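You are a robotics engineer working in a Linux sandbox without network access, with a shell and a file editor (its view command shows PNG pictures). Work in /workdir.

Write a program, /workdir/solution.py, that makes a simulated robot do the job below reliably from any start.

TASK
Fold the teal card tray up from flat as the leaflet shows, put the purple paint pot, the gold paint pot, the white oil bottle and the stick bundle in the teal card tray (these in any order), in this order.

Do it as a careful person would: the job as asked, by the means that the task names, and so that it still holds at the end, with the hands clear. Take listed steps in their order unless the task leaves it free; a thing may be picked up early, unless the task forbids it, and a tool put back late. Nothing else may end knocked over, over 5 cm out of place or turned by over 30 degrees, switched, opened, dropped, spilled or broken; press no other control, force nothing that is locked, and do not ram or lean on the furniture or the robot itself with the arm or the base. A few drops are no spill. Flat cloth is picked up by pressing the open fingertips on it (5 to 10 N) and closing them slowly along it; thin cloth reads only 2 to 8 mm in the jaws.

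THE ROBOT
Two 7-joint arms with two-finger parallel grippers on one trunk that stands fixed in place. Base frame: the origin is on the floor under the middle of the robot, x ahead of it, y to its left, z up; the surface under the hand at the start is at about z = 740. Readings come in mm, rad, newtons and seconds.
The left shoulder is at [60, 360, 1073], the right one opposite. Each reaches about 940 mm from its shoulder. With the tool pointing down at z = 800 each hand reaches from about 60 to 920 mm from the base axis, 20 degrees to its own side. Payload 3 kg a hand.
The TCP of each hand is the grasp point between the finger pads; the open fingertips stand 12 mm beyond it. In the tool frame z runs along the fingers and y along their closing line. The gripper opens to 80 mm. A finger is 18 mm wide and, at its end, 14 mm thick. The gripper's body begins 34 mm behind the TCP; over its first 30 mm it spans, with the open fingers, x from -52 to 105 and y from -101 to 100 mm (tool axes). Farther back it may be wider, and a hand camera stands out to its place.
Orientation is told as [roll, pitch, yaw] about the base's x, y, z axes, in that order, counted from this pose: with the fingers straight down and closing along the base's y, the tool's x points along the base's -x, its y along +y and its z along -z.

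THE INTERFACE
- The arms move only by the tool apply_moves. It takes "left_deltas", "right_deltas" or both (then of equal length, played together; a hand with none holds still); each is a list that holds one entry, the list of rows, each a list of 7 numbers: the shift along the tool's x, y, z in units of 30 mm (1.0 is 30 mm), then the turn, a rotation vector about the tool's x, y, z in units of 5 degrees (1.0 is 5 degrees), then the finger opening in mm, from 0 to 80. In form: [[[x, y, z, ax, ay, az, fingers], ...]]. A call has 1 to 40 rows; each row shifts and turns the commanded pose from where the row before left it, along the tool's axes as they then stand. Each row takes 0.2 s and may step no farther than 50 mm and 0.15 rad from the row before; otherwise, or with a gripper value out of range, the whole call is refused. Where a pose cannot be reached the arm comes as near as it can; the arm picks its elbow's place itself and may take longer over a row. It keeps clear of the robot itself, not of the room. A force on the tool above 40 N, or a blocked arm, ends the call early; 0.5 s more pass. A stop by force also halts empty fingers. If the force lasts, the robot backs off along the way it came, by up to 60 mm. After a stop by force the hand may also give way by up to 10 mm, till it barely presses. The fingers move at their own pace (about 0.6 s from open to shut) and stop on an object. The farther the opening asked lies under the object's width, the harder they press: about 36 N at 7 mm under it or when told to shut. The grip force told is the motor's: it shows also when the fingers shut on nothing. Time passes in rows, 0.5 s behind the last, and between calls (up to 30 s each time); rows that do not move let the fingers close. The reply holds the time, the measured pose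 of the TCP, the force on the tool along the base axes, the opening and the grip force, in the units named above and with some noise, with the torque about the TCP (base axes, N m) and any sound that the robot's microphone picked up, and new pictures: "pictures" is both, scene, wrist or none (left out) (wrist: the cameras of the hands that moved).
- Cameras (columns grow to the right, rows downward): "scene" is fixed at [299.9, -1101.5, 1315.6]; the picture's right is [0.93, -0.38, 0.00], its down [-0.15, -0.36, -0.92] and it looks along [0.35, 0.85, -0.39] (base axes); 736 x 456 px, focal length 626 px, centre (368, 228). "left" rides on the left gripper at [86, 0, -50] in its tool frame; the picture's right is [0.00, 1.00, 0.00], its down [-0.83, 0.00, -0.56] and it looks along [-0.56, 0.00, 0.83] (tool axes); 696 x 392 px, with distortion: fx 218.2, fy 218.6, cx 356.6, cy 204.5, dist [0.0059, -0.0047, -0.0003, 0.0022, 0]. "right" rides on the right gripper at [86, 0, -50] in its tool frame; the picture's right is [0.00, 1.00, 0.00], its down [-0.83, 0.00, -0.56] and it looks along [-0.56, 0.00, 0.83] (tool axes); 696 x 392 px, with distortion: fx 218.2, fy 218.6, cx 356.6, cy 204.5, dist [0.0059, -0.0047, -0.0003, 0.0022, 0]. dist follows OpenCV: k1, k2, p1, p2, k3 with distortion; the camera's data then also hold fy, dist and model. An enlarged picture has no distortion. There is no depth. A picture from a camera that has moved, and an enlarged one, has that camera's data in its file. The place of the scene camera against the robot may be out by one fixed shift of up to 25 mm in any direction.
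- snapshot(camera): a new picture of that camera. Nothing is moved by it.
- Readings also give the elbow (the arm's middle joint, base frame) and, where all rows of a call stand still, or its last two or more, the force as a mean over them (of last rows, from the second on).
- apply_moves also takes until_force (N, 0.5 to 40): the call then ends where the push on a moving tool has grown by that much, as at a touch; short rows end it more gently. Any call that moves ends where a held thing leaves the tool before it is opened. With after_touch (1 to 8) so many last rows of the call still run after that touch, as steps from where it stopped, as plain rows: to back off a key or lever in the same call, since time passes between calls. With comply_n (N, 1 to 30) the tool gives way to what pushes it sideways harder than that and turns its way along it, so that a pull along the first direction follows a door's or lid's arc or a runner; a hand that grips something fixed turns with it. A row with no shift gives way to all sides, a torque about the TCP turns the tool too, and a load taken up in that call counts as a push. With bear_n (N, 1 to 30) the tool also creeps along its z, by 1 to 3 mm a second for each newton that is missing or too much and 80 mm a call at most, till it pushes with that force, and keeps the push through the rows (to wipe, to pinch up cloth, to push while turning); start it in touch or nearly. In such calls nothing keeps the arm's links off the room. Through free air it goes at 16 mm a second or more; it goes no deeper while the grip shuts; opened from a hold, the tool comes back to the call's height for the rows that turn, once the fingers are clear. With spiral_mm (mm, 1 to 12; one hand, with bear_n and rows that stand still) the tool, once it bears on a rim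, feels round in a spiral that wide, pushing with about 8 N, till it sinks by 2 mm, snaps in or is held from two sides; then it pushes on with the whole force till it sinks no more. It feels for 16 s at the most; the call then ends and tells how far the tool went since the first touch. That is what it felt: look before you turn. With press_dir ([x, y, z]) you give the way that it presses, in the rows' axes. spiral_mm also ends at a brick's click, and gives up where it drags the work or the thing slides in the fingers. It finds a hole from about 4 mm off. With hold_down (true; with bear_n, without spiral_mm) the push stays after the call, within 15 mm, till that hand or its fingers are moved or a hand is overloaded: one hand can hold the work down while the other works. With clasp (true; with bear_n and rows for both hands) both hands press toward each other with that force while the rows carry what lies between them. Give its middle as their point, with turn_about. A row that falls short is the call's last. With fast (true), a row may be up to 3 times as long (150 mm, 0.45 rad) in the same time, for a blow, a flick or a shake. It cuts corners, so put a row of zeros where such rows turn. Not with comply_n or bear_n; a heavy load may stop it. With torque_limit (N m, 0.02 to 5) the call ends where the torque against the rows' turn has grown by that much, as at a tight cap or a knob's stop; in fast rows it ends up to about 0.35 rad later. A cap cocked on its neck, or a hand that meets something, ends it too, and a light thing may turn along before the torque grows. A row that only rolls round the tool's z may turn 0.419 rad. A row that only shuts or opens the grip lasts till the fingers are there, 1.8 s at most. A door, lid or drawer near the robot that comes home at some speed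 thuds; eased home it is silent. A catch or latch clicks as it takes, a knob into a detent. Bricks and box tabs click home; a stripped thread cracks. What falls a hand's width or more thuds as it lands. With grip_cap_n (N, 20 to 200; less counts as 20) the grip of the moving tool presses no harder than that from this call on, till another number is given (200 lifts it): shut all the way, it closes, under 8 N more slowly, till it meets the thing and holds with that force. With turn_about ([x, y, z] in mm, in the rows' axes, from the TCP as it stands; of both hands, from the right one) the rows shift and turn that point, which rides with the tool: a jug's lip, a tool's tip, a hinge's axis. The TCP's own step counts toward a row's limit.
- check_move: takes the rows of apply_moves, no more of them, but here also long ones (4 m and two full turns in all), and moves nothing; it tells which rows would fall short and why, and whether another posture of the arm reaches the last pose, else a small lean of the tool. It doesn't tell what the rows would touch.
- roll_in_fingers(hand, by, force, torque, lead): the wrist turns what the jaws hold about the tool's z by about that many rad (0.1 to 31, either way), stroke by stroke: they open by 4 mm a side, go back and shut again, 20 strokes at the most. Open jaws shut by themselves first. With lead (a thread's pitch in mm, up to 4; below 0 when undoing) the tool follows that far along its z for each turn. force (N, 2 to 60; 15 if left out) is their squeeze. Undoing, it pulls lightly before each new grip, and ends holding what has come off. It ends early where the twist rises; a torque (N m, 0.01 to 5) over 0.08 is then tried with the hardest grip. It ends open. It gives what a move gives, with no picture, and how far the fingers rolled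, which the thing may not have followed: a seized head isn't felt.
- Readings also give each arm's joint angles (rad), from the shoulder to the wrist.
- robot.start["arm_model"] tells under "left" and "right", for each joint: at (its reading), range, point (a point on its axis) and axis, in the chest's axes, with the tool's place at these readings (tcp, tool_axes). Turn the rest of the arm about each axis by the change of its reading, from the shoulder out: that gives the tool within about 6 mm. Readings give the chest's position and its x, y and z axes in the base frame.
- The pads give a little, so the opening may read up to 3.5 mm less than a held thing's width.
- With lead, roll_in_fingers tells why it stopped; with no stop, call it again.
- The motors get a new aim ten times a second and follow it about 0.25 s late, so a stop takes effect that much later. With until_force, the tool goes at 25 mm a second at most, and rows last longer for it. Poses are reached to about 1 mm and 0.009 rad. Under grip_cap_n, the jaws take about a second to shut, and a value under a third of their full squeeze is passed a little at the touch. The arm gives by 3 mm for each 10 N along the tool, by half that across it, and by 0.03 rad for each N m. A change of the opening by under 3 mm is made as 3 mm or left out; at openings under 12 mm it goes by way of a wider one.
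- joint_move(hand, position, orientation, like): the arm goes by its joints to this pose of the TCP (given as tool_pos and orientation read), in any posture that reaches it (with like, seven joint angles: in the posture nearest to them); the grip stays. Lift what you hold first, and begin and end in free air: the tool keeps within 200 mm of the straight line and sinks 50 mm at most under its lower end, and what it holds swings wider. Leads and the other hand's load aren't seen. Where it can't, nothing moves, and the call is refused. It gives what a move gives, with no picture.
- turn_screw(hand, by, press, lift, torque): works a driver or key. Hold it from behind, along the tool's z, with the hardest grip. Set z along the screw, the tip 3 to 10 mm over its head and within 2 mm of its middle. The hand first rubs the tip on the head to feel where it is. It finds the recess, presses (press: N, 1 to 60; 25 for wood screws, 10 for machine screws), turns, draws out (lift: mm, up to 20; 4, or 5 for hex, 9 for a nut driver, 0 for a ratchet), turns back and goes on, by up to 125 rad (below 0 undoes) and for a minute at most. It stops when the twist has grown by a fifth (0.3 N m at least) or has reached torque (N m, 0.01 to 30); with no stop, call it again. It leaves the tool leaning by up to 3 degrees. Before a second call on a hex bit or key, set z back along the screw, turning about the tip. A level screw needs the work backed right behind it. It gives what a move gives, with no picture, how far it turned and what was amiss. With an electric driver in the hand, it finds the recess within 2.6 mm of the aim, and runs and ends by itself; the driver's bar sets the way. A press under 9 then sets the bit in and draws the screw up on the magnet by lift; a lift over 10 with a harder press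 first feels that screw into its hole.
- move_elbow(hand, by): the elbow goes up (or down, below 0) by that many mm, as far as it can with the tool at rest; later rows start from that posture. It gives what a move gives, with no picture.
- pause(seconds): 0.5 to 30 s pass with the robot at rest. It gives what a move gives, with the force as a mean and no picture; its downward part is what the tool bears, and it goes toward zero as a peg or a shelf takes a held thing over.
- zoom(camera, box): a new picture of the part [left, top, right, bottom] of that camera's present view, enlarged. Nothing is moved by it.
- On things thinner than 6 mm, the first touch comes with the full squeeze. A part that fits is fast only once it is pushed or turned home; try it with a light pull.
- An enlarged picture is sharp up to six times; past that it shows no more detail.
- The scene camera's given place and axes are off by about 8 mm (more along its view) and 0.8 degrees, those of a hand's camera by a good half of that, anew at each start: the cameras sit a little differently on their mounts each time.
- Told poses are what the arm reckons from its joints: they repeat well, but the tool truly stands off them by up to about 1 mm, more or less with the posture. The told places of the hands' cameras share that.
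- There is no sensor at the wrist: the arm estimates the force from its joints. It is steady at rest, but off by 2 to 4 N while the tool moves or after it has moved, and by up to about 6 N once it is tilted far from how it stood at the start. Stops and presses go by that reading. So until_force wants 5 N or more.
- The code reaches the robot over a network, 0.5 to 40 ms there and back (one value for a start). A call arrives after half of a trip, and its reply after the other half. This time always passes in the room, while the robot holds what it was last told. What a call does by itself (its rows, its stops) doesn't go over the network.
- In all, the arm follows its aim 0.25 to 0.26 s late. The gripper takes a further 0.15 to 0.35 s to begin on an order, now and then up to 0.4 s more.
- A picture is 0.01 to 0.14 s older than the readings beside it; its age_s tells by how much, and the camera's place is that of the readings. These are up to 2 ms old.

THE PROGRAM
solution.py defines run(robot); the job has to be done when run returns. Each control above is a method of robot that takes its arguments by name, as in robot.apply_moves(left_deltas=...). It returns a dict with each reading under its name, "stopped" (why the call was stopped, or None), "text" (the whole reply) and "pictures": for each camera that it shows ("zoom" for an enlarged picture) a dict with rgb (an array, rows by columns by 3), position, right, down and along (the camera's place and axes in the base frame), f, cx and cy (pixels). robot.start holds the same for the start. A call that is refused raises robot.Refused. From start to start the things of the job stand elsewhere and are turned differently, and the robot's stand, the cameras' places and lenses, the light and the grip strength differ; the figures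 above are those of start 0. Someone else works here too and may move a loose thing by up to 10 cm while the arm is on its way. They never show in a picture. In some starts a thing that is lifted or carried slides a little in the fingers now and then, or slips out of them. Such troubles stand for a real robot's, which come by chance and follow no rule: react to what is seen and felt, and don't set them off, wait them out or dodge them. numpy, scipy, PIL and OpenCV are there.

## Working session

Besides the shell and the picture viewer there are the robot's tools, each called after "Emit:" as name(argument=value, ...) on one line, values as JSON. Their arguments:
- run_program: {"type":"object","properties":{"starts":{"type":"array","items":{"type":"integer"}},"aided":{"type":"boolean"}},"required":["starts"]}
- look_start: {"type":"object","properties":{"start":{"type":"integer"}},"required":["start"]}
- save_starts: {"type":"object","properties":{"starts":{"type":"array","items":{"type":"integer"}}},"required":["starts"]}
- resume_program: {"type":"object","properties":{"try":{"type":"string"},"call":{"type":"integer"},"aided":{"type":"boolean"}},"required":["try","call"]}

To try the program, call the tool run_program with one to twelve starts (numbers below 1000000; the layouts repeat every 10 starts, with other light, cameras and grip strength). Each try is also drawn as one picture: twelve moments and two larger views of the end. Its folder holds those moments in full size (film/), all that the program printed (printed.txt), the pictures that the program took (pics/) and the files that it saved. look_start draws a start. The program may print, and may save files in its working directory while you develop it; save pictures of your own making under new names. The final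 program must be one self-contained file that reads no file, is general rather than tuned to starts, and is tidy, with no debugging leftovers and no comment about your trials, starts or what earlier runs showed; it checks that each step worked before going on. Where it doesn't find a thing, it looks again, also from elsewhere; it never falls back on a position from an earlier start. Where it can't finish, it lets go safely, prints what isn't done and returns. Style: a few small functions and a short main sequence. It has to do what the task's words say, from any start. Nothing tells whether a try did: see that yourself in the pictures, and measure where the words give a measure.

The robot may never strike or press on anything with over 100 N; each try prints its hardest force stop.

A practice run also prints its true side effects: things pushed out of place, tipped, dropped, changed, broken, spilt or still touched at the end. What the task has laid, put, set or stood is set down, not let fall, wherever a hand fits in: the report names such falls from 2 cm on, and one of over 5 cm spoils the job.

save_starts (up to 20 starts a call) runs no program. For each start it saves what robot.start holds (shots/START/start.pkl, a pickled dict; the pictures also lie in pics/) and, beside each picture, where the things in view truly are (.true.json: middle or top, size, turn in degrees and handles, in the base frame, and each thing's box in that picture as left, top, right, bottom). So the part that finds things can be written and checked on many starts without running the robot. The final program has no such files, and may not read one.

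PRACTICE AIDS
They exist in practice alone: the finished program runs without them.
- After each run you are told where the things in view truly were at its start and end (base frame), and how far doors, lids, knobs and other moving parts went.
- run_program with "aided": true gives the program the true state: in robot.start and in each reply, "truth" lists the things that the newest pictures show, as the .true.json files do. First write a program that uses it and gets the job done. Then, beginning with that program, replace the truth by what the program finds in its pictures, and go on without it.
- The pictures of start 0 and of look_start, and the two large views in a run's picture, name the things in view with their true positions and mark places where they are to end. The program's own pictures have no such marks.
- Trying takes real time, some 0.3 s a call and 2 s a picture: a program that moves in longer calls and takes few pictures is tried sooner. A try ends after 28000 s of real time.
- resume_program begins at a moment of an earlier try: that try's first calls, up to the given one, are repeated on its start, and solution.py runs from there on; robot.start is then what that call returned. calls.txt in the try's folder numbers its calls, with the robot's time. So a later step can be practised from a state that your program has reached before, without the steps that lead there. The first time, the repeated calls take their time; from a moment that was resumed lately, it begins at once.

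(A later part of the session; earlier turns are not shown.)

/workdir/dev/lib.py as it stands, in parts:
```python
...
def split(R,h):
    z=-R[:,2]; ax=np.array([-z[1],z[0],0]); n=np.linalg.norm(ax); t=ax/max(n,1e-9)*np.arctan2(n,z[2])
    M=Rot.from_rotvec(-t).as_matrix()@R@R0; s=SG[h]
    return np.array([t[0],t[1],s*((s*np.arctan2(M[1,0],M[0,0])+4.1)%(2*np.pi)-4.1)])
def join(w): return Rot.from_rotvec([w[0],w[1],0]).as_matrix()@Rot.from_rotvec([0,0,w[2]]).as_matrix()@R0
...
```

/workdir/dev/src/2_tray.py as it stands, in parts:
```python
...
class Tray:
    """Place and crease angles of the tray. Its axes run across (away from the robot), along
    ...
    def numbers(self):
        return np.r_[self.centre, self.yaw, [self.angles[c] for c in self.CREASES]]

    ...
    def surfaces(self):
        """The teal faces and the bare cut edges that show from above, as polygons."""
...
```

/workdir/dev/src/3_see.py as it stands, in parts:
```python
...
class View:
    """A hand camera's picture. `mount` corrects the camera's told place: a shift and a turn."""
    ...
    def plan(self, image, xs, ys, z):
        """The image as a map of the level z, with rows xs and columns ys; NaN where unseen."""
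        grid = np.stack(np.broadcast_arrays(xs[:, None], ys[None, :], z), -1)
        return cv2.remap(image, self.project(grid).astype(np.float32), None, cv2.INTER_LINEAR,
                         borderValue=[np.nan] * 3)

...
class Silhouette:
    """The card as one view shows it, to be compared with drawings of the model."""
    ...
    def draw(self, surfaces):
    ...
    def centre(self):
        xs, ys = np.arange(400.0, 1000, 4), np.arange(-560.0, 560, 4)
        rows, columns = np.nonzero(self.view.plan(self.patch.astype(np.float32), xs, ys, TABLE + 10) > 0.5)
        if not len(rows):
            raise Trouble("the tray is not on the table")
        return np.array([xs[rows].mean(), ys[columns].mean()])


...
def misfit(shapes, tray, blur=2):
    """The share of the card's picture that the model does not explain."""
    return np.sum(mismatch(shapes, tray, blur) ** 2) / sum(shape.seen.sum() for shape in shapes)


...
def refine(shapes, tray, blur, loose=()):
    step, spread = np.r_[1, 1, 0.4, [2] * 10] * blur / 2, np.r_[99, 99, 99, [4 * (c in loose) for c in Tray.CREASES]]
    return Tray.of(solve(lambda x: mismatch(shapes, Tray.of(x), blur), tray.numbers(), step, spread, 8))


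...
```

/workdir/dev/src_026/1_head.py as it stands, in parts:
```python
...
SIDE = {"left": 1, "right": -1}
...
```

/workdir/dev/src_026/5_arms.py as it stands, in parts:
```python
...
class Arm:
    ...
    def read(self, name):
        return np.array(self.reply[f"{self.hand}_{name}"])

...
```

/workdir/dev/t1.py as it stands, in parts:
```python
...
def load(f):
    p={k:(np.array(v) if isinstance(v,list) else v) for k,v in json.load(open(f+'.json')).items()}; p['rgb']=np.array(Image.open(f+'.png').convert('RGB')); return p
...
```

Emit:
run_program(starts=[1005,1002,1008], aided=true)

```text
start 1005: the program ran to its end; ended at 818 s after 387 calls; force stops 0; side effects: none; picture: runs/030_start1005/film.png
truly, at the start (base frame, mm): teal card tray middle [726.0, 32.0, 741.0], turned -106.0 degrees; purple paint pot middle [819.0, 296.0, 771.0], turned 75.0 degrees; teal card tray inside top [730.0, 31.0, 743.0], turned -106.0 degrees; gold paint pot middle [713.0, 325.0, 771.0], turned 75.0 degrees; white oil bottle middle [705.0, -398.0, 781.0], turned -76.0 degrees; stick bundle middle [836.0, -364.0, 759.0], turned 14.0 degrees; teal card tray right inner wall middle [677.0, -145.0, 741.0], turned to 0.0 degrees (shut 90.0, open 0.0); teal card tray right wall top middle [685.0, -117.0, 741.0], turned to 0.0 degrees (shut 90.0, open 0.0); teal card tray left front ear middle [675.0, 173.0, 741.0], turned to 0.0 degrees (shut 90.0, open 0.0); teal card tray right front ear middle [610.0, -62.0, 741.0], turned to 0.0 degrees (shut 90.0, open 0.0); teal card tray right outer wall middle [693.0, -88.0, 741.0], turned to 0.0 degrees (shut 90.0, open 0.0); teal card tray left wall top middle [767.0, 182.0, 741.0], turned to 0.0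 degrees (shut 90.0, open 0.0); teal card tray left outer wall middle [759.0, 153.0, 741.0], turned to 0.0 degrees (shut 90.0, open 0.0); teal card tray left inner wall middle [775.0, 210.0, 741.0], turned to 0.0 degrees (shut 90.0, open 0.0); teal card tray front wall middle [641.0, 56.0, 741.0], turned to 0.0 degrees (shut 90.0, open 0.0); sundries board middle [787.0, -377.0, 744.0], turned -76.0 degrees
truly, at the end (base frame, mm): teal card tray middle [646.0, -33.0, 741.0], turned 90.0 degrees; purple paint pot middle [614.0, -67.0, 765.0], turned 75.0 degrees; teal card tray inside top [642.0, -33.0, 743.0], turned 90.0 degrees; gold paint pot middle [614.0, 6.0, 765.0], turned 75.0 degrees; white oil bottle middle [688.0, -34.0, 775.0], turned -76.0 degrees; stick bundle middle [657.0, -36.0, 753.0], turned 90.0 degrees; pot board middle [771.0, 309.0, 744.0], turned 75.0 degrees; sundries board middle [787.0, -376.0, 744.0], turned -76.0 degrees; teal card tray left wall top middle [647.0, -128.0, 795.0], turned to 89.7 degrees (shut 90.0, open 0.0); teal card tray left outer wall middle [647.0, -131.0, 768.0], turned to 89.5 degrees (shut 90.0, open 0.0); teal card tray right wall top middle [646.0, 63.0, 795.0], turned to 80.9 degrees (shut 90.0, open 0.0); teal card tray right front ear middle [680.0, 63.0, 767.0], turned to 89.5 degrees (shut 90.0, open 0.0); teal card tray right outer wall middle [646.0, 66.0, 768.0], turned to 89.5 degrees (shut 90.0, open 0.0); teal card tray right inner wall middle [646.0, 59.0, 770.0], turned to 98.3 degrees (shut 90.0, open 0.0); teal card tray front wall middle [708.0, -32.0, 768.0], turned to 90.2 degrees (shut 90.0, open 0.0); teal card tray back wall middle [585.0, -33.0, 768.0], turned to 90.4 degrees (shut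 90.0, open 0.0)
truly, parts that move: teal card tray right inner wall turns from 90 (shut) to 0 (open) degrees: 0 at the start, 0 to 110.6 on the way, 98.3 at the end; teal card tray right wall top turns from 90 (shut) to 0 (open) degrees: 0 at the start, 0 to 98.5 on the way, 80.9 at the end; teal card tray left front ear turns from 90 (shut) to 0 (open) degrees: 0 at the start, -9.4 to 160.3 on the way, 89.5 at the end; teal card tray right front ear turns from 90 (shut) to 0 (open) degrees: 0 at the start, -9.4 to 154.7 on the way, 89.5 at the end; teal card tray right outer wall turns from 90 (shut) to 0 (open) degrees: 0 at the start, 0 to 90.7 on the way, 89.5 at the end; teal card tray left wall top turns from 90 (shut) to 0 (open) degrees: 0 at the start, 0 to 99.4 on the way, 89.7 at the end; teal card tray left outer wall turns from 90 (shut) to 0 (open) degrees: 0 at the start, 0 to 90.6 on the way, 89.5 at the end; teal card tray left inner wall turns from 90 (shut) to 0 (open) degrees: 0 at the start, 0 to 108.9 on the way, 89.5 at the end
.1]), 0.9), ('purp', array([-33.3, -32.8,   1.4]), 0.91), ('gold', array([-32.1,  39.4,   0.9]), 0.9), ('whit', array([ 705.3, -395. ,  747.3]), 0.75)]
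   close white oil bottle (array([ 705.4, -396.1,  746.4]), 5, 0.77) 0 0 0
   true [705.0, -397.0, 781.0] -76.0 0 [749.0, 813.0]
   watch [649.1 -31.4  -0.1  88.1  90.9] 29.4
   t787 stopped in row 17 (right hand): touch 
   down -2.7999999999999545 [ 0.3 -0.8  0.8] 29.4
the card does not look like the tray; looking again
t804 [648.5 -32.7  -0.2] 90 93 93 92 96 92 93 93 180 180 fit 0.001 err [ 2.5  0.3 -0.2]  true 90 90 90 90 90 90 90 90 179 179 el 381 -473
   seen [('stic', array([ 9.1, -3.7,  5.7]), 0.9), ('purp', array([-33.3, -32.9,   0.4]), 0.9), ('gold', array([-32.1,  39.6,   0.2]), 0.89), ('whit', array([41.1, -0. ,  0. ]), 0.77)]

start 1002: the program ran to its end; ended at 576 s after 237 calls; force stops 0; side effects: none; picture: runs/030_start1002/film.png
truly, at the start (base frame, mm): teal card tray middle [696.0, -51.0, 741.0], turned 51.0 degrees; purple paint pot middle [812.0, 334.0, 771.0], turned 102.0 degrees; teal card tray inside top [692.0, -49.0, 743.0], turned 51.0 degrees; gold paint pot middle [704.0, 311.0, 771.0], turned 102.0 degrees; white oil bottle middle [647.0, -398.0, 781.0], turned -84.0 degrees; stick bundle middle [781.0, -384.0, 759.0], turned 6.0 degrees; teal card tray left inner wall middle [581.0, -195.0, 741.0], turned to 0.0 degrees (shut 90.0, open 0.0); teal card tray left wall top middle [599.0, -173.0, 741.0], turned to 0.0 degrees (shut 90.0, open 0.0); teal card tray left outer wall middle [618.0, -149.0, 741.0], turned to 0.0 degrees (shut 90.0, open 0.0); teal card tray left back ear middle [552.0, -93.0, 741.0], turned to 0.0 degrees (shut 90.0, open 0.0); teal card tray back wall middle [627.0, 4.0, 741.0], turned to 0.0 degrees (shut 90.0, open 0.0); teal card tray right back ear middle [704.0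, 98.0, 741.0], turned to 0.0 degrees (shut 90.0, open 0.0); teal card tray left front ear middle [687.0, -201.0, 741.0], turned to 0.0 degrees (shut 90.0, open 0.0); pot board middle [763.0, 324.0, 744.0], turned 102.0 degrees; sundries board middle [732.0, -389.0, 744.0], turned -84.0 degrees; teal card tray front wall middle [765.0, -106.0, 741.0], turned to 0.0 degrees (shut 90.0, open 0.0)
truly, at the end (base frame, mm): teal card tray middle [585.0, -44.0, 741.0], turned -89.0 degrees; purple paint pot middle [812.0, 334.0, 771.0], turned 102.0 degrees; teal card tray inside top [589.0, -44.0, 743.0], turned -89.0 degrees; gold paint pot middle [704.0, 311.0, 771.0], turned 102.0 degrees; white oil bottle middle [647.0, -398.0, 781.0], turned -84.0 degrees; stick bundle middle [781.0, -384.0, 759.0], turned 6.0 degrees; teal card tray left wall top middle [584.0, 52.0, 795.0], turned to 82.1 degrees (shut 90.0, open 0.0); teal card tray right back ear middle [621.0, -136.0, 767.0], turned to 94.3 degrees (shut 90.0, open 0.0); teal card tray back wall middle [647.0, -43.0, 768.0], turned to 89.9 degrees (shut 90.0, open 0.0); teal card tray left outer wall middle [584.0, 55.0, 768.0], turned to 89.5 degrees (shut 90.0, open 0.0); teal card tray left inner wall middle [584.0, 48.0, 769.0], turned to 97.0 degrees (shut 90.0, open 0.0); teal card tray left front ear middle [548.0, 51.0, 768.0], turned to 89.5 degrees (shut 90.0, open 0.0); teal card tray right front ear middle [552.0, -138.0, 768.0], turned to 92.3 degrees (shut 90.0, open 0.0); teal card tray left back ear middle [618.0, 52.0, 767.0], turned to 89.5 degrees (shut 90.0, open 0.0); teal card tray right outer wall middle [587.0, -169.0, 742.0], turned to 0.6 degrees (shut 90.0, open 0.0); teal card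 tray right wall top middle [588.0, -199.0, 742.0], turned to 0.0 degrees (shut 90.0, open 0.0)
truly, parts that move: teal card tray left inner wall turns from 90 (shut) to 0 (open) degrees: 0 at the start, 0 to 109 on the way, 97 at the end; teal card tray left wall top turns from 90 (shut) to 0 (open) degrees: 0 at the start, 0 to 98.6 on the way, 82.1 at the end; teal card tray left outer wall turns from 90 (shut) to 0 (open) degrees: 0 at the start, 0 to 90.7 on the way, 89.5 at the end; teal card tray left back ear turns from 90 (shut) to 0 (open) degrees: 0 at the start, -7.5 to 153.1 on the way, 89.5 at the end; teal card tray back wall turns from 90 (shut) to 0 (open) degrees: 0 at the start, 0 to 138.2 on the way, 89.9 at the end; teal card tray right back ear turns from 90 (shut) to 0 (open) degrees: 0 at the start, -7.5 to 159.5 on the way, 94.3 at the end; teal card tray left front ear turns from 90 (shut) to 0 (open) degrees: 0 at the start, -9.5 to 157.3 on the way, 89.5 at the end; teal card tray front wall turns from 90 (shut) to 0 (open) degrees: 0 at the start, 0 to 139.1 on the way, 87.9 at the end
4 -1 -1 0 0 0 0 el 325 -341
t392 [586.3 -44.8   1.2] 82 83 0 93 0 91 0 0 0 0 fit 0.007 err [1.3 0.2 0.2]  true 82 82 -1 94 -1 91 0 0 0 0 el 325 -342
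t437 [585.5 -42.2   1.2] 83 82 93 93 0 91 0 0 0 0 fit 0.007 err [0.5 0.8 0.2]  true 83 82 92 94 -1 91 0 0 0 0 el 325 -342
t482 [584.8 -43.3   1. ] 83 83 93 93 96 91 0 0 0 0 fit 0.007 err [0.8 0.7 0. ]  true 83 82 92 94 94 91 0 0 0 0 el 325 -342
t525 [586.6 -44.2   1.2] 83 83 93 93 96 91 0 39 0 3 fit 0.007 err [ 0.6 -0.2  0.2]  true 83 82 92 94 94 91 1 42 0 0 el 330 -342
   t558  heard: click, click
   t576 stopped in row 4 (left hand): the arm was blocked (forearm on something outside) 
Not done: the left hand stopped: stopped in row 4 (left hand): the arm was blocked (forearm on something outside); the commanded pose is now the measured one

start 1008: the program ran to its end; ended at 1331 s after 710 calls; force stops 0; side effects: none; picture: runs/030_start1008/film.png
truly, at the start (base frame, mm): teal card tray middle [738.0, -124.0, 741.0], turned -90.0 degrees; purple paint pot middle [834.0, 317.0, 771.0], turned 90.0 degrees; teal card tray inside top [742.0, -124.0, 743.0], turned -90.0 degrees; gold paint pot middle [724.0, 317.0, 771.0], turned 90.0 degrees; white oil bottle middle [666.0, -402.0, 781.0], turned -89.0 degrees; stick bundle middle [801.0, -400.0, 759.0], turned 1.0 degrees; teal card tray right front ear middle [653.0, -246.0, 741.0], turned to 0.0 degrees (shut 90.0, open 0.0); teal card tray left front ear middle [651.0, -2.0, 741.0], turned to 0.0 degrees (shut 90.0, open 0.0); teal card tray left inner wall middle [737.0, 61.0, 741.0], turned to 0.0 degrees (shut 90.0, open 0.0); teal card tray front wall middle [650.0, -124.0, 741.0], turned to 0.0 degrees (shut 90.0, open 0.0); teal card tray left wall top middle [737.0, 31.0, 741.0], turned to 0.0 degrees (shut 90.0, open 0.0); teal card tray left outer wall middle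 [737.0, 1.0, 741.0], turned to 0.0 degrees (shut 90.0, open 0.0); teal card tray right wall top middle [740.0, -278.0, 741.0], turned to 0.0 degrees (shut 90.0, open 0.0); teal card tray right outer wall middle [739.0, -249.0, 741.0], turned to 0.0 degrees (shut 90.0, open 0.0); teal card tray right inner wall middle [740.0, -308.0, 741.0], turned to 0.0 degrees (shut 90.0, open 0.0); pot board middle [784.0, 317.0, 744.0], turned 90.0 degrees
truly, at the end (base frame, mm): teal card tray middle [646.0, -41.0, 741.0], turned 90.0 degrees; purple paint pot middle [616.0, -78.0, 765.0], turned 90.0 degrees; teal card tray inside top [642.0, -41.0, 743.0], turned 90.0 degrees; gold paint pot middle [602.0, 128.0, 762.0], turned 81.0 degrees; white oil bottle middle [666.0, -402.0, 781.0], turned -89.0 degrees; stick bundle middle [656.0, -42.0, 753.0], turned 89.0 degrees; pot board middle [784.0, 317.0, 744.0], turned 90.0 degrees; sundries board middle [751.0, -401.0, 744.0], turned -89.0 degrees; teal card tray left wall top middle [645.0, -137.0, 795.0], turned to 88.8 degrees (shut 90.0, open 0.0); teal card tray left outer wall middle [645.0, -140.0, 768.0], turned to 89.5 degrees (shut 90.0, open 0.0); teal card tray right wall top middle [646.0, 54.0, 795.0], turned to 88.9 degrees (shut 90.0, open 0.0); teal card tray right front ear middle [681.0, 54.0, 767.0], turned to 89.5 degrees (shut 90.0, open 0.0); teal card tray right outer wall middle [646.0, 57.0, 768.0], turned to 89.5 degrees (shut 90.0, open 0.0); teal card tray front wall middle [707.0, -42.0, 768.0], turned to 90.1 degrees (shut 90.0, open 0.0); teal card tray right inner wall middle [646.0, 50.0, 769.0], turned to 90.3 degrees (shut 90.0, open 0.0); teal card tray back wall middle [584.0, -41.0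, 768.0], turned to 90.2 degrees (shut 90.0, open 0.0)
truly, parts that move: teal card tray right front ear turns from 90 (shut) to 0 (open) degrees: 0 at the start, -7.9 to 151.5 on the way, 89.5 at the end; teal card tray left front ear turns from 90 (shut) to 0 (open) degrees: 0 at the start, -7.9 to 158.2 on the way, 89.5 at the end; teal card tray left inner wall turns from 90 (shut) to 0 (open) degrees: 0 at the start, 0 to 109.8 on the way, 90.4 at the end; teal card tray front wall turns from 90 (shut) to 0 (open) degrees: 0 at the start, 0 to 138.4 on the way, 90.1 at the end; teal card tray left wall top turns from 90 (shut) to 0 (open) degrees: 0 at the start, 0 to 99.3 on the way, 88.8 at the end; teal card tray left outer wall turns from 90 (shut) to 0 (open) degrees: 0 at the start, 0 to 90.6 on the way, 89.5 at the end; teal card tray right wall top turns from 90 (shut) to 0 (open) degrees: 0 at the start, 0 to 99.1 on the way, 88.9 at the end; teal card tray right outer wall turns from 90 (shut) to 0 (open) degrees: 0 at the start, 0 to 90.7 on the way, 89.5 at the end
), ('gold', array([603. , 120.4, 740. ]), 0.84)]
   close gold paint pot (array([602.3, 127. , 740. ]), -14, 0.92) 0 -30 0
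   true [601.0, 127.0, 762.0] 81.0 0 [740.0, 784.0]
   t1305 stopped in row 15 (left hand): touch 
   down -0.39999999999997726 [ 0.7  1.4 -0.7] 45.5
gold paint pot: the card does not look like the tray
t1316 [647.8 -41.4  -0.6] 91 93 98 95 95 89 94 98 181 180 fit 0.002 err [ 1.8 -0.4 -0.6]  true 90 -99 90 90 90 90 90 90 179 179 el 422 -360
   seen [('stic', array([ 8.7, -3.3,  4.8]), 0.9), ('purp', array([-29. , -38.3,   0. ]), 0.88), ('whit', array([ 667.5, -401.2,  746.9]), 0.76)]
   t1331 stopped in row 2 (left hand): the arm was blocked 
Not done: the left hand stopped: stopped in row 2 (left hand): the arm was blocked; the commanded pose is now the measured one
```

```bash
cd /workdir; dev/pr 030_start1005 | cut -c1-170 | grep -v "seen\|true \["; echo; dev/pr 030_start1002 | head -8;  dev/pr 030_start1008 | sed -n '17,48p' | cut -c1-190; tail -4 runs/030_start1002/calls.txt
```

```text
t3 [723.2  36.3 -15.4] 8 13 8 3 6 0 6 6 2 -4 fit 0.003 err [-2.8  4.3  0.6]  true 0 0 0 0 0 0 0 0 0 0 el 330 -344
cal [ 1.8 -1.3 11.7 -0.2  0.3 -0.7 -6.1 -1.6  1.7  0.2  0.4 -0.3] station [585.7 -31.5  -0.4] err [-0.   0.6  0.1]  true 0 0 0 0 0 0 0 0 0 0
t58 [601.4 -18.8  -5.6] -0 -0 0 0 0 0 0 0 0 0 fit 0.004 err [ 2.4  1.2 -0.6]  true 0 0 0 0 0 0 0 0 0 0 el 341 -358
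t75 [583.2 -32.4  -2.8] -2 2 0 0 0 0 0 0 0 0 fit 0.004 err [-0.8  0.6 -0.8]  true 0 0 0 0 0 0 0 0 0 0 el 356 -337
t118 [588.8 -34.   -2. ] 81 -1 0 0 0 0 0 0 0 0 fit 0.005 err [ 1.8 -0.  -0. ]  true 82 -99 -1 -1 0 1 0 0 0 0 el 328 -381
t151 [585.9 -30.6  -0.7] -1 81 0 0 0 0 0 0 0 0 fit 0.003 err [-0.1 -0.6 -0.7]  true 0 82 1 0 -1 -1 0 0 0 0 el 357 -343
t196 [592.2 -30.9   0.3] 82 84 0 0 0 0 0 0 0 0 fit 0.004 err [ 2.2  0.1 -0.7]  true 83 -99 -1 -1 -1 -1 0 0 0 0 el 327 -339
t241 [588.4 -32.1  -0.4] 83 84 0 92 0 0 0 0 0 0 fit 0.005 err [ 1.4 -0.1 -0.4]  true 83 82 -1 93 -1 -1 0 0 0 0 el 327 -339
t287 [588.4 -31.8  -0.5] 83 84 0 92 0 92 0 0 0 0 fit 0.005 err [ 2.4 -0.8 -0.5]  true 83 83 -1 93 -1 92 0 0 0 0 el 327 -339
t332 [586.6 -31.2  -0.9] 84 84 93 92 0 92 0 0 0 0 fit 0.005 err [ 1.6 -0.2 -0.9]  true 83 82 92 93 -1 92 0 0 0 0 el 327 -339
t377 [586.6 -30.8  -0.7] 83 84 93 92 96 92 0 0 0 0 fit 0.005 err [ 1.6  0.2 -0.7]  true 83 83 92 93 95 92 0 0 0 0 el 328 -340
t421 [589.2 -32.3  -0.4] 83 85 93 92 96 92 0 39 0 4 fit 0.004 err [ 2.2 -0.3 -0.4]  true 83 83 92 93 95 92 1 42 0 0 el 333 -340
   t454  heard: click, click
t474 [589.1 -31.   -1. ] 88 92 93 92 96 92 0 93 0 180 fit 0.003 err [ 2.1  0.  -1. ]  true 88 90 92 90 95 90 0 90 0 179 el 341 -340
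t519 [588.  -31.6  -1. ] 90 92 93 92 96 92 45 93 8 180 fit 0.003 err [ 2.   0.4 -1. ]  true 90 90 92 90 95 90 48 90 0 179 el 334 -515
   t550  heard: click, click
t570 [588.  -31.4  -0.6] 90 93 93 92 96 92 93 93 180 180 fit 0.002 err [ 3.   0.6 -0.6]  true 90 90 90 90 90 90 90 90 179 179 el 334 -517
t593 [648.4 -32.3  -0.2] 90 93 93 92 96 92 93 93 180 180 fit 0.002 err [ 2.4  0.7 -0.2]  true 90 90 90 90 90 90 90 90 179 179 el 367 -517
   close stick bundle (([ 836.3, -362.7,  747. ]), 15, 0.91) 0 8 0
   watch [644.6 -33.6  -0.1  89.4  91.2] 16.7
   t635 stopped in row 15 (right hand): touch 
   down -3.6000000000000227 [-1.2 -1.1  1.7] 16.7
t645 [648.6 -32.2  -0.2] 90 93 93 92 96 92 93 93 180 180 fit 0.001 err [ 2.6  0.8 -0.2]  true 90 90 90 90 90 90 90 90 179 179 el 375 -503
   close purple paint pot (([822.9, 296.4, 745.7]), -43, 0.92) 0 0 0
   watch [650.1 -33.   -0.   92.4  92.7] 45.9
   t687 stopped in row 17 (left hand): touch 
   down -4.7000000000000455 [0.9 1.6 3.3] 45.9
t696 [648.6 -32.3  -0.3] 90 93 93 92 96 92 93 93 180 180 fit 0.001 err [ 2.6  0.7 -0.3]  true 90 90 90 90 90 90 90 90 179 179 el 375 -486
   close gold paint pot (([717. , 325.4, 745.5]), -5, 0.92) 0 0 0
   watch [649.5 -31.6  -0.4  92.7  92.9] 45.9
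   t737 stopped in row 18 (left hand): touch 
   down -4.600000000000023 [-0.3  0.3  1.4] 45.9
t746 [648.6 -32.6  -0.2] 90 93 93 92 96 92 93 93 180 180 fit 0.001 err [ 2.6  0.4 -0.2]  true 90 90 90 90 90 90 90 90 179 179 el 390 -460
   close white oil bottle (([ 705.4, -396.1,  746.4]), 5, 0.77) 0 0 0
   watch [649.1 -31.4  -0.1  88.1  90.9] 29.4
   t787 stopped in row 17 (right hand): touch 
   down -2.7999999999999545 [ 0.3 -0.8  0.8] 29.4
the card does not look like the tray; looking again
t804 [648.5 -32.7  -0.2] 90 93 93 92 96 92 93 93 180 180 fit 0.001 err [ 2.5  0.3 -0.2]  true 90 90 90 90 90 90 90 90 179 179 el 381 -473

t4 [687.8 -50.4 -37.7] 0 5 -2 4 -5 6 0 4 -3 -1 fit 0.015 err [-8.2  0.6  1.3]  true 0 0 0 0 0 0 0 0 0 0 el 344 -327
cal [-1.8  2.8 10.1 -0.4  0.2  0.7 -3.2 -2.4 11.4  0.3 -0.6  0.9] station [585.2 -43.5   0.8] err [-0.6  0.1  1.2]  true 0 0 0 0 0 0 0 0 0 0
t58 [607.  -42.4 -20.4] -3 1 0 0 0 0 0 0 0 0 fit 0.005 err [ 1.  -0.4  0.6]  true 0 0 0 0 0 0 0 0 0 0 el 357 -347
t75 [593.7 -43.9 -15.9] -1 1 0 0 0 0 0 0 0 0 fit 0.004 err [-1.3  0.1  1.1]  true 0 0 0 0 0 0 0 0 0 0 el 357 -347
t93 [589.6 -43.6 -12.5] -1 1 0 0 0 0 0 0 0 0 fit 0.004 err [-1.4  0.4  0.5]  true 0 0 0 0 0 0 0 0 0 0 el 357 -344
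t110 [588.5 -43.4  -9.2] -1 1 0 0 0 0 0 0 0 0 fit 0.005 err [-1.5  0.6  0.8]  true 0 0 0 0 0 0 0 0 0 0 el 357 -344
t127 [587.6 -42.8  -6.7] -3 1 0 0 0 0 0 0 0 0 fit 0.005 err [-1.4  0.2  0.3]  true 0 0 0 0 0 0 0 0 0 0 el 357 -344
t144 [587.6 -43.   -5.6] -3 1 0 0 0 0 0 0 0 0 fit 0.004 err [-1.4  0.   0.4]  true 0 0 0 0 0 0 0 0 0 0 el 358 -344
   t504  heard: click, click
t523 [587.8 -40.6  -0.9] 87 93 92 92 95 89 0 96 0 180 fit 0.005 err [ 1.8 -0.6 -0.9]  true 88 90 92 90 94 90 0 89 0 179 el 328 -342
t570 [587.1 -42.5  -0. ] 89 94 92 92 95 89 43 96 12 180 fit 0.006 err [ 2.1 -0.5 -0. ]  true 90 90 92 90 94 90 48 90 0 179 el 328 -523
   t602  heard: click, click
t621 [587.6 -43.4   0. ] 89 94 92 92 95 89 95 96 181 180 fit 0.006 err [ 2.6 -1.4  0. ]  true 90 90 90 90 90 90 90 90 179 179 el 328 -525
t645 [647.5 -42.4  -0.6] 90 94 92 92 95 89 95 96 181 180 fit 0.007 err [ 1.5 -1.4 -0.6]  true 90 90 90 90 90 90 90 90 179 179 el 361 -525
   seen [('stic', ([ 801.4, -398.2,  745.3]), 0.86), ('whit', ([ 667.6, -400.9,  747.2]), 0.76), ('purp', ([836.3, 318. , 747.5]), 0.86), ('gold', ([726.8, 318.5, 747.6]), 0.89)]
   close stick bundle (([ 801.4, -400.1,  745. ]), 1, 0.92) 0 -5 0
   true [801.0, -400.0, 759.0] 1.0 0 [749.0, 770.0]
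   watch [644.6 -49.9   0.1  93.5  92.6] 16.8
   t686 stopped in row 16 (right hand): touch 
   down -2.2999999999999545 [-0.2 -0.5 -0.3] 16.8
t697 [647.5 -42.5  -0.5] 91 94 92 92 95 89 95 96 181 180 fit 0.005 err [ 1.5 -1.5 -0.5]  true 90 90 90 90 90 90 90 90 179 179 el 362 -513
   seen [('stic', ([ 8.8, -2.1,  4. ]), 0.9), ('whit', ([ 667.6, -400.7,  747.4]), 0.75), ('purp', ([836.5, 318. , 747.1]), 0.86), ('gold', ([726.9, 318.6, 746.6]), 0.88)]
   close purple paint pot (([836.9, 318.2, 747.3]), -76, 0.92) 0 0 0
   true [834.0, 317.0, 771.0] 90.0 0 [749.0, 793.0]
   watch [675.8 -45.6   0.2  66.8  93.7] 45.9
   t741 stopped in row 4 (left hand): touch 
   down 18.899999999999977 [0.3 0.4 0.6] 45.9
   t745 stopped in row 15 (left hand): the held thing left the tool heard: thud
purple paint pot: the left hand stopped: stopped in row 15 (left hand): the held thing left the tool; the commanded pose is now the measured one
t752 [649.5 -41.9  -0.4] 78 95 98 95 95 89 94 98 181 180 fit 0.010 err [ 3.5 -0.9 -0.4]  true -99 -99 90 90 90 90 90 90 179 179 el 362 -501
   seen [('stic', ([ 6.9, -3.1,  4.3]), 0.9), ('purp', ([754.8, 158.1, 740. ]), 0.85), ('whit', ([ 667.5, -401.1,  747.1]), 0.76), ('gold', ([726.7, 318.5, 747.1]), 0.89)]
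   close purple paint pot (([754.8, 156.5, 740. ]), -5, 0.92) 0 0 0
   true [753.0, 156.0, 762.0] 90.0 0 [740.0, 784.0]
   watch [648.7 -39.5  -0.3  91.2  98.7] 45.9
   t799 stopped in row 15 (left hand): touch 
   down 0.10000000000002274 [1.1 0.9 0.2] 45.9
t808 [647.7 -41.8  -0.6] 89 94 98 95 95 89 94 98 181 180 fit 0.004 err [ 1.7 -0.8 -0.6]  true 90 90 90 90 90 90 90 90 179 179 el 362 -477
   seen [('stic', ([ 9. , -2.9,  4.2]), 0.9), ('purp', ([-28.7, -37.6,   0. ]), 0.83), ('whit', ([ 667.6, -401.5,  746.3]), 0.75), ('gold', ([726.7, 318.5, 746.6]), 0.88)]
   close gold paint pot (([727. , 318.3, 747.1]), -2, 0.92) 0 0 0
   true [724.0, 317.0, 771.0] 90.0 0 [749.0, 793.0]
234 571.3 s apply_moves
235 573.2 s apply_moves
236 574.5 s apply_moves
237 576.5 s apply_moves
```

```bash
cd /workdir; dev/pr 030_start1008 | sed -n '49,200p' | grep -v "seen\|true \[\|close\|touch" | cut -c1-150 | head -30; tail -12 runs/030_start1008/calls.txt | tr '\n' ';'; grep -n "73[0-9]\.\|74[0-2]\.\|68[0-3]\.\|84[0-9]\." runs/030_start1008/calls.txt | grep snap; cat dev/kin.py; ls runs/030_start1008/pics/*.png | xargs -n1 basename | tr '\n' ' ' | cut -c 500-1500
```

```text
   t836 stopped in row 7 (left hand): the held thing left the tool 
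   down 22.327498649017116 [-0.1  0.8  0.5] 0.0
gold paint pot: something is in its place
t849 [647.7 -41.6  -0.5] 91 93 98 95 95 89 94 98 181 180 fit 0.003 err [ 1.7 -0.6 -0.5]  true 90 90 90 90 90 90 90 90 179 179 el 365 -446
   down -1.2216298017381177 [-0.1 -0.1 -0.4] 45.9
gold paint pot: the card does not look like the tray
t908 [647.6 -41.3  -0.6] 91 93 98 95 95 89 94 98 181 180 fit 0.003 err [ 1.6 -0.3 -0.6]  true 90 90 90 90 90 90 90 90 179 179 el 366 -420
   down -0.6047890481742115 [0.7 0.  0.1] 45.5
gold paint pot: the card does not look like the tray
t966 [647.6 -41.4  -0.5] 91 93 98 95 95 89 94 98 181 180 fit 0.003 err [ 1.6 -0.4 -0.5]  true 90 90 90 90 90 90 90 90 179 179 el 370 -410
   t997 stopped in row 9 (left hand): the held thing left the tool heard: thud
   down -12.000000000000796 [ 0.3  1.  -0.3] 0.0
gold paint pot: the left hand stopped: stopped in row 9 (left hand): the held thing left the tool; the commanded pose is now the measured one
t1019 [647.8 -41.3  -0.5] 91 93 98 95 95 89 94 98 181 180 fit 0.003 err [ 1.8 -0.3 -0.5]  true 90 90 90 90 90 90 90 90 179 179 el 377 -403
   down -1.8999999999999773 [-0.1  0.4 -0.1] 45.5
gold paint pot: the card does not look like the tray
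t1076 [647.7 -41.3  -0.6] 91 93 98 95 95 89 94 98 181 180 fit 0.002 err [ 1.7 -0.3 -0.6]  true -99 -99 90 90 90 90 90 90 179 179 el 379 -392
gold paint pot: it is not in the fingers
t1112 [647.6 -41.5  -0.6] 91 93 98 95 95 89 94 98 181 180 fit 0.003 err [ 1.6 -0.5 -0.6]  true -99 -99 90 90 90 90 90 90 179 179 el 384 -382
   t1156 stopped in row 7 (left hand): the held thing left the tool heard: thud
   down -12.000000000000568 [ 0.3  0.5 -0.1] 0.0
gold paint pot: the left hand stopped: stopped in row 7 (left hand): the held thing left the tool; the commanded pose is now the measured one
t1177 [647.8 -41.4  -0.6] 91 93 98 95 95 89 94 98 181 180 fit 0.003 err [ 1.8 -0.4 -0.6]  true -99 -99 90 90 90 90 90 90 179 179 el 393 -380
   down 1.0 [ 0.9  0.6 -0.1] 45.5
gold paint pot: the card does not look like the tray
t1247 [647.5 -41.3  -0.5] 91 93 98 95 95 89 94 98 181 180 fit 0.003 err [ 1.5 -0.3 -0.5]  true 90 -99 90 90 90 90 90 90 179 179 el 403 -370
   down -0.39999999999997726 [ 0.7  1.4 -0.7] 45.5
gold paint pot: the card does not look like the tray
t1316 [647.8 -41.4  -0.6] 91 93 98 95 95 89 94 98 181 180 fit 0.002 err [ 1.8 -0.4 -0.6]  true 90 -99 90 90 90 90 90 90 179 179 el 422 -360
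   t1331 stopped in row 2 (left hand): the arm was blocked 
699 1320.9 s snapshot;700 1322.2 s apply_moves;701 1322.2 s snapshot;702 1324.4 s apply_moves;703 1324.4 s snapshot;704 1325.8 s apply_moves;705 1325.8 s snapshot;706 1328.2 s apply_moves;707 1328.2 s snapshot;708 1329.5 s apply_moves;709 1329.5 s snapshot;710 1330.7 s apply_moves;308:308 732.4 s snapshot
383:383 848.9 s snapshot
384:384 848.9 s snapshot
import pickle,numpy as np
from scipy.spatial.transform import Rotation as Rot
from scipy.optimize import least_squares
S=pickle.load(open('/workdir/shots/0/start.pkl','rb')); M=S['arm_model']
def fk(h,q,pts=False):
    m=M[h]; R=np.eye(3); t=np.zeros(3); P=[]
    for i in range(7):
        P.append(R@m['point'][i]+t+[0,0,1073])
        Ri=Rot.from_rotvec(np.array(m['axis'][i])*(q[i]-m['at'][i])).as_matrix(); p=np.array(m['point'][i])
        t=t+R@(p-Ri@p); R=R@Ri
    out=(R@m['tcp']+t+[0,0,1073],R@np.array(m['tool_axes']).T)
    return out+(np.array(P),) if pts else out
def ik(h,p,R,q0=None):
    m=M[h]; lo,hi=np.array(m['range']).T; q0=np.array(m['at'] if q0 is None else q0)
    def f(q):
        a,B=fk(h,q); return np.r_[a-p,300*Rot.from_matrix(B@R.T).as_rotvec(),0.5*(q-q0)]
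    r=least_squares(f,np.clip(q0,lo+.03,hi-.03),bounds=(lo+.02,hi-.02),max_nfev=60)
    return r.x,np.linalg.norm(r.fun[:6])
 293_left.png 294_right.png 297_right.png 299_right.png 301_right.png 303_right.png 305_left.png 307_left.png 310_right.png 312_right.png 319_right.png 328_left.png 329_right.png 332_right.png 334_right.png 336_right.png 339_right.png 341_left.png 343_left.png 346_left.png 348_left.png 354_left.png 365_left.png 366_right.png 369_right.png 371_right.png 373_right.png 375_right.png 377_left.png 379_left.png 382_left.png 384_left.png 391_left.png 400_left.png 401_right.png 404_right.png 406_right.png 408_right.png 410_right.png 412_left.png 414_left.png 417_left.png 420_left.png 432_left.png 433_right.png 436_right.png 438_right.png 440_right.png 442_right.png 444_left.png 446_left.png 449_left.png 451_left.png 458_left.png 468_left.png 469_right.png 472_right.png 474_right.png 476_right.png 478_right.png 480_left.png 483_left.png 486_left.png 488_left.png 494_left.png 504_left.png 505_right.png 509_right.png 511_right.png 513_right.png 515_right.png 517_left.png 519_left.png 522_left.png 
```

```bash
cd /workdir/dev; cat > x1.py <<'E'
def run(robot):
    np.set_printoptions(precision=2,suppress=True)
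    r=robot.start
    for h in SIDE: print(h,r[h+'_tool_pos'],r[h+'_orientation'],r[h+'_joint angles'],r[h+'_elbow'])
    print(r['text'][:300])
    print([(j['range']) for j in r['arm_model']['left']['joints']] if 'arm_model' in r else list(r))
E
./mk2 x1.py
```

```text
(no output)
```

Emit:
resume_program(try="runs/030_start1002", call=236)

```text
start 1002: the program crashed; ended at 575 s after 0 calls; force stops 0; side effects: none; picture: runs/031_start1002/film.png
truly, at the start (base frame, mm): teal card tray middle [696.0, -51.0, 741.0], turned 51.0 degrees; purple paint pot middle [812.0, 334.0, 771.0], turned 102.0 degrees; teal card tray inside top [692.0, -49.0, 743.0], turned 51.0 degrees; gold paint pot middle [704.0, 311.0, 771.0], turned 102.0 degrees; white oil bottle middle [647.0, -398.0, 781.0], turned -84.0 degrees; stick bundle middle [781.0, -384.0, 759.0], turned 6.0 degrees; teal card tray left inner wall middle [581.0, -195.0, 741.0], turned to 0.0 degrees (shut 90.0, open 0.0); teal card tray left wall top middle [599.0, -173.0, 741.0], turned to 0.0 degrees (shut 90.0, open 0.0); teal card tray left outer wall middle [618.0, -149.0, 741.0], turned to 0.0 degrees (shut 90.0, open 0.0); teal card tray left back ear middle [552.0, -93.0, 741.0], turned to 0.0 degrees (shut 90.0, open 0.0); teal card tray back wall middle [627.0, 4.0, 741.0], turned to 0.0 degrees (shut 90.0, open 0.0); teal card tray right back ear middle [704.0, 98.0, 741.0], turned to 0.0 degrees (shut 90.0, open 0.0); teal card tray left front ear middle [687.0, -201.0, 741.0], turned to 0.0 degrees (shut 90.0, open 0.0); pot board middle [763.0, 324.0, 744.0], turned 102.0 degrees; sundries board middle [732.0, -389.0, 744.0], turned -84.0 degrees; teal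 card tray front wall middle [765.0, -106.0, 741.0], turned to 0.0 degrees (shut 90.0, open 0.0)
truly, at the end (base frame, mm): teal card tray middle [585.0, -44.0, 741.0], turned -89.0 degrees; purple paint pot middle [812.0, 334.0, 771.0], turned 102.0 degrees; teal card tray inside top [589.0, -44.0, 743.0], turned -89.0 degrees; gold paint pot middle [704.0, 311.0, 771.0], turned 102.0 degrees; white oil bottle middle [647.0, -398.0, 781.0], turned -84.0 degrees; stick bundle middle [781.0, -384.0, 759.0], turned 6.0 degrees; teal card tray left wall top middle [584.0, 52.0, 795.0], turned to 82.1 degrees (shut 90.0, open 0.0); teal card tray left inner wall middle [584.0, 48.0, 769.0], turned to 97.0 degrees (shut 90.0, open 0.0); teal card tray left outer wall middle [584.0, 55.0, 768.0], turned to 89.5 degrees (shut 90.0, open 0.0); teal card tray left front ear middle [548.0, 51.0, 768.0], turned to 89.5 degrees (shut 90.0, open 0.0); teal card tray right back ear middle [621.0, -136.0, 767.0], turned to 94.3 degrees (shut 90.0, open 0.0); teal card tray left back ear middle [618.0, 52.0, 767.0], turned to 89.5 degrees (shut 90.0, open 0.0); teal card tray back wall middle [647.0, -43.0, 768.0], turned to 89.9 degrees (shut 90.0, open 0.0); teal card tray right front ear middle [552.0, -138.0, 768.0], turned to 92.3 degrees (shut 90.0, open 0.0); teal card tray right outer wall middle [587.0, -169.0, 742.0], turned to 0.6 degrees (shut 90.0, open 0.0); teal card tray front wall middle [523.0, -45.0, 768.0], turned to 87.9 degrees (shut 90.0, open 0.0)
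truly, parts that move: teal card tray left inner wall turns from 90 (shut) to 0 (open) degrees: 0 at the start, 0 to 109 on the way, 97 at the end; teal card tray left wall top turns from 90 (shut) to 0 (open) degrees: 0 at the start, 0 to 98.6 on the way, 82.1 at the end; teal card tray left outer wall turns from 90 (shut) to 0 (open) degrees: 0 at the start, 0 to 90.7 on the way, 89.5 at the end; teal card tray left back ear turns from 90 (shut) to 0 (open) degrees: 0 at the start, -7.5 to 153.1 on the way, 89.5 at the end; teal card tray back wall turns from 90 (shut) to 0 (open) degrees: 0 at the start, 0 to 138.2 on the way, 89.9 at the end; teal card tray right back ear turns from 90 (shut) to 0 (open) degrees: 0 at the start, -7.5 to 159.5 on the way, 94.3 at the end; teal card tray left front ear turns from 90 (shut) to 0 (open) degrees: 0 at the start, -9.5 to 157.3 on the way, 89.5 at the end; teal card tray front wall turns from 90 (shut) to 0 (open) degrees: 0 at the start, 0 to 139.1 on the way, 87.9 at the end
left [582.3, 55.6, 879.4] [0.003, -0.002, 0.01] [-0.471, 0.833, 1.108, 1.95, -0.925, 0.983, 1.107] [324.0, 410.8, 1258.1]
right [647.8, -113.4, 878.4] [0.004, 0.004, 1.588] [0.237, 0.518, 0.173, 1.873, -0.127, 0.766, -1.11] [277.0, -292.8, 1307.1]
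t: 574.5
left_tool_pos: [582.3, 55.6, 879.4]
left_orientation: [0.003, -0.002, 0.01]
left_ft_force: [0.4, -1.6, 0.6]
left_moment: [0.17, -0.03, -0.03]
left_width: 0.0
left_gripper_force: 25.5
left_joint angles: [-0.471, 0.833, 1.108, 1.95, -0.925, 0.983, 1.107]
left_elbow: [324.0, 410.8, 1258.1]
rig
Traceback (most recent call last):
  File "solution.py", line 993, in run
    print([(j['range']) for j in r['arm_model']['left']['joints']] if 'arm_model' in r else list(r))
                                 ~~~~~~~~~~~~~~~~~~~~~~^^^^^^^^^^
KeyError: 'joints'
```

```bash
cd /workdir/dev; cat > t10.py <<'E'
import sys,time,glob,pickle
from t1 import load
from PIL import Image
exec(''.join(open(f'src/{n}.py').read() for n in('1_head','2_tray','3_see')))
np.set_printoptions(precision=1,suppress=True,linewidth=160)
R='../runs/030_start1008/'; L=pickle.load(open(R+'log.pkl','rb')); m=L[-1]['mounts']
A={c:(180 if c[0]=='roll' else 90) for c in Tray.CREASES}
T=Tray([646,-41],0,A); ims=[]
for f in ['319_right','354_left','458_left','328_left']:
    v=View(load(R+'pics/'+f),m[int('right' in f)])
    s=Silhouette(v,True); h,w=s.seen.shape; x,y=s.corner
    d=s.draw(T.surfaces()); b=np.zeros((392,696,3),np.uint8); b[y:y+h,x:x+w]=np.uint8(255*np.dstack([d,s.seen,s.seen]))
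    ims.append(np.hstack([v.picture['rgb'],b])[:300]); print(f,v.white,misfit([s],T))
Image.fromarray(np.vstack(ims)).resize((1114,960)).save('../pics/a.png')
E
python3 t10.py
```

```text
319_right [169. 175. 168.] 0.03280641
354_left [134. 130. 120.] 0.3419637
458_left [140. 136. 125.] 0.5231704
328_left [145. 138. 128.] 0.007667097
```

View /workdir/pics/a.png

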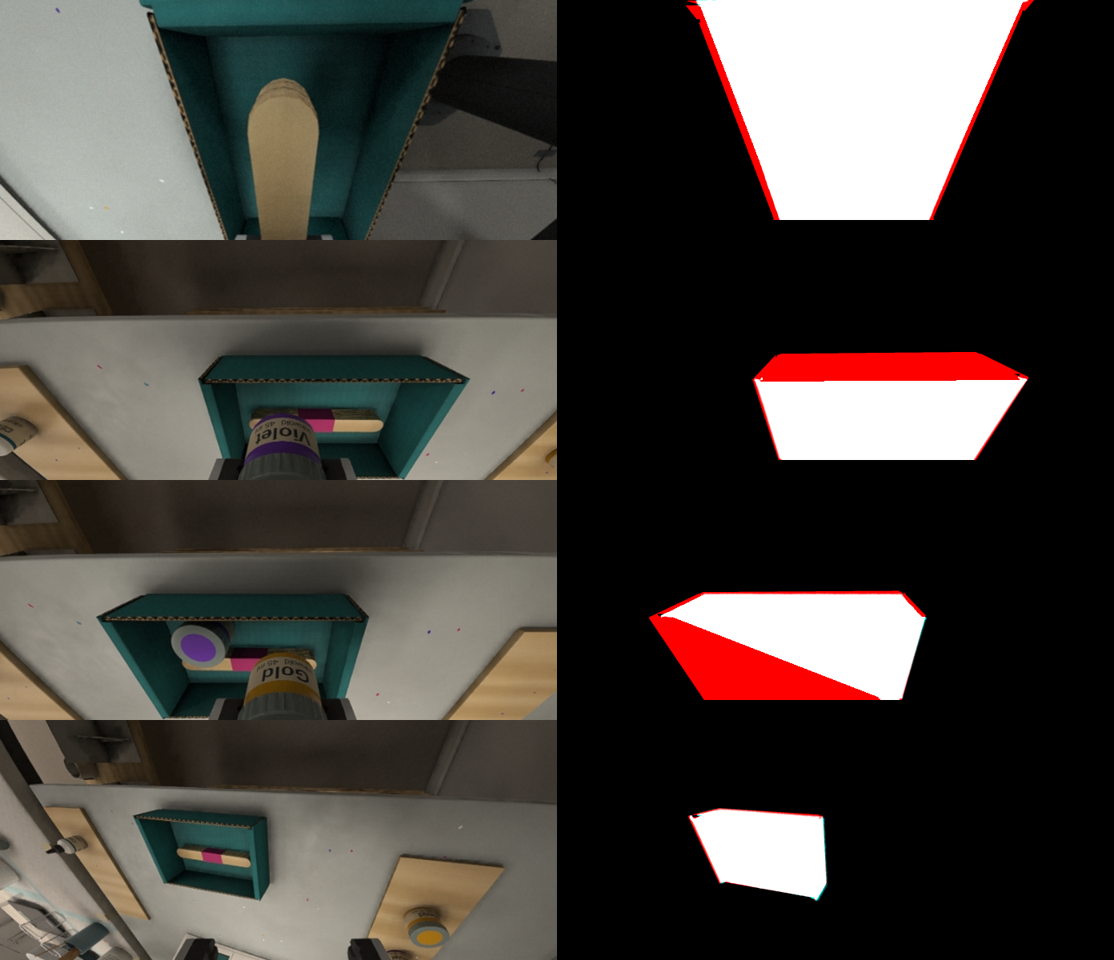

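```bash
cd /workdir/dev; cat > t11.py <<'E'
import sys,time,glob,pickle
from t1 import load
from PIL import Image
exec(''.join(open(f'src/{n}.py').read() for n in('1_head','2_tray','3_see')))
np.set_printoptions(precision=1,suppress=True,linewidth=160)
R='../runs/030_start1008/'; L=pickle.load(open(R+'log.pkl','rb')); m=L[-1]['mounts']
fs=sorted(glob.glob(R+'pics/*t.png')); fs=[f for f in fs if not f.split('/')[-1].startswith('000')][:6]; print(fs)
V=[View(load(f[:-4]),m[int('right' in f)]) for f in fs]
T=refine([Silhouette(v) for v in V],Tray([738,-124],0),1.5); print(T.numbers()[:3])
k=3.2; xs=T.centre[0]+np.arange(125,-125,-1/k); ys=T.centre[1]+np.arange(225,-225,-1/k)
P=np.nanmean([v.plan(v.rgb,xs,ys,743) for v in V[2:]],0); im=np.ascontiguousarray(np.uint8(np.clip(np.nan_to_num(P)*200,0,255)))
for f in T.surfaces()[0][::2]:
    cv2.polylines(im,[np.int32(np.round(np.c_[(ys[0]-f[:,1])*k,(xs[0]-f[:,0])*k]))],True,(255,0,0),1)
Image.fromarray(im).save('../pics/a.png')
E
python3 t11.py
```

```text
['../runs/030_start1008/pics/003_left.png', '../runs/030_start1008/pics/004_right.png', '../runs/030_start1008/pics/007_left.png', '../runs/030_start1008/pics/009_left.png', '../runs/030_start1008/pics/013_right.png', '../runs/030_start1008/pics/016_right.png']
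[ 737.7 -124.3    0.4]
```

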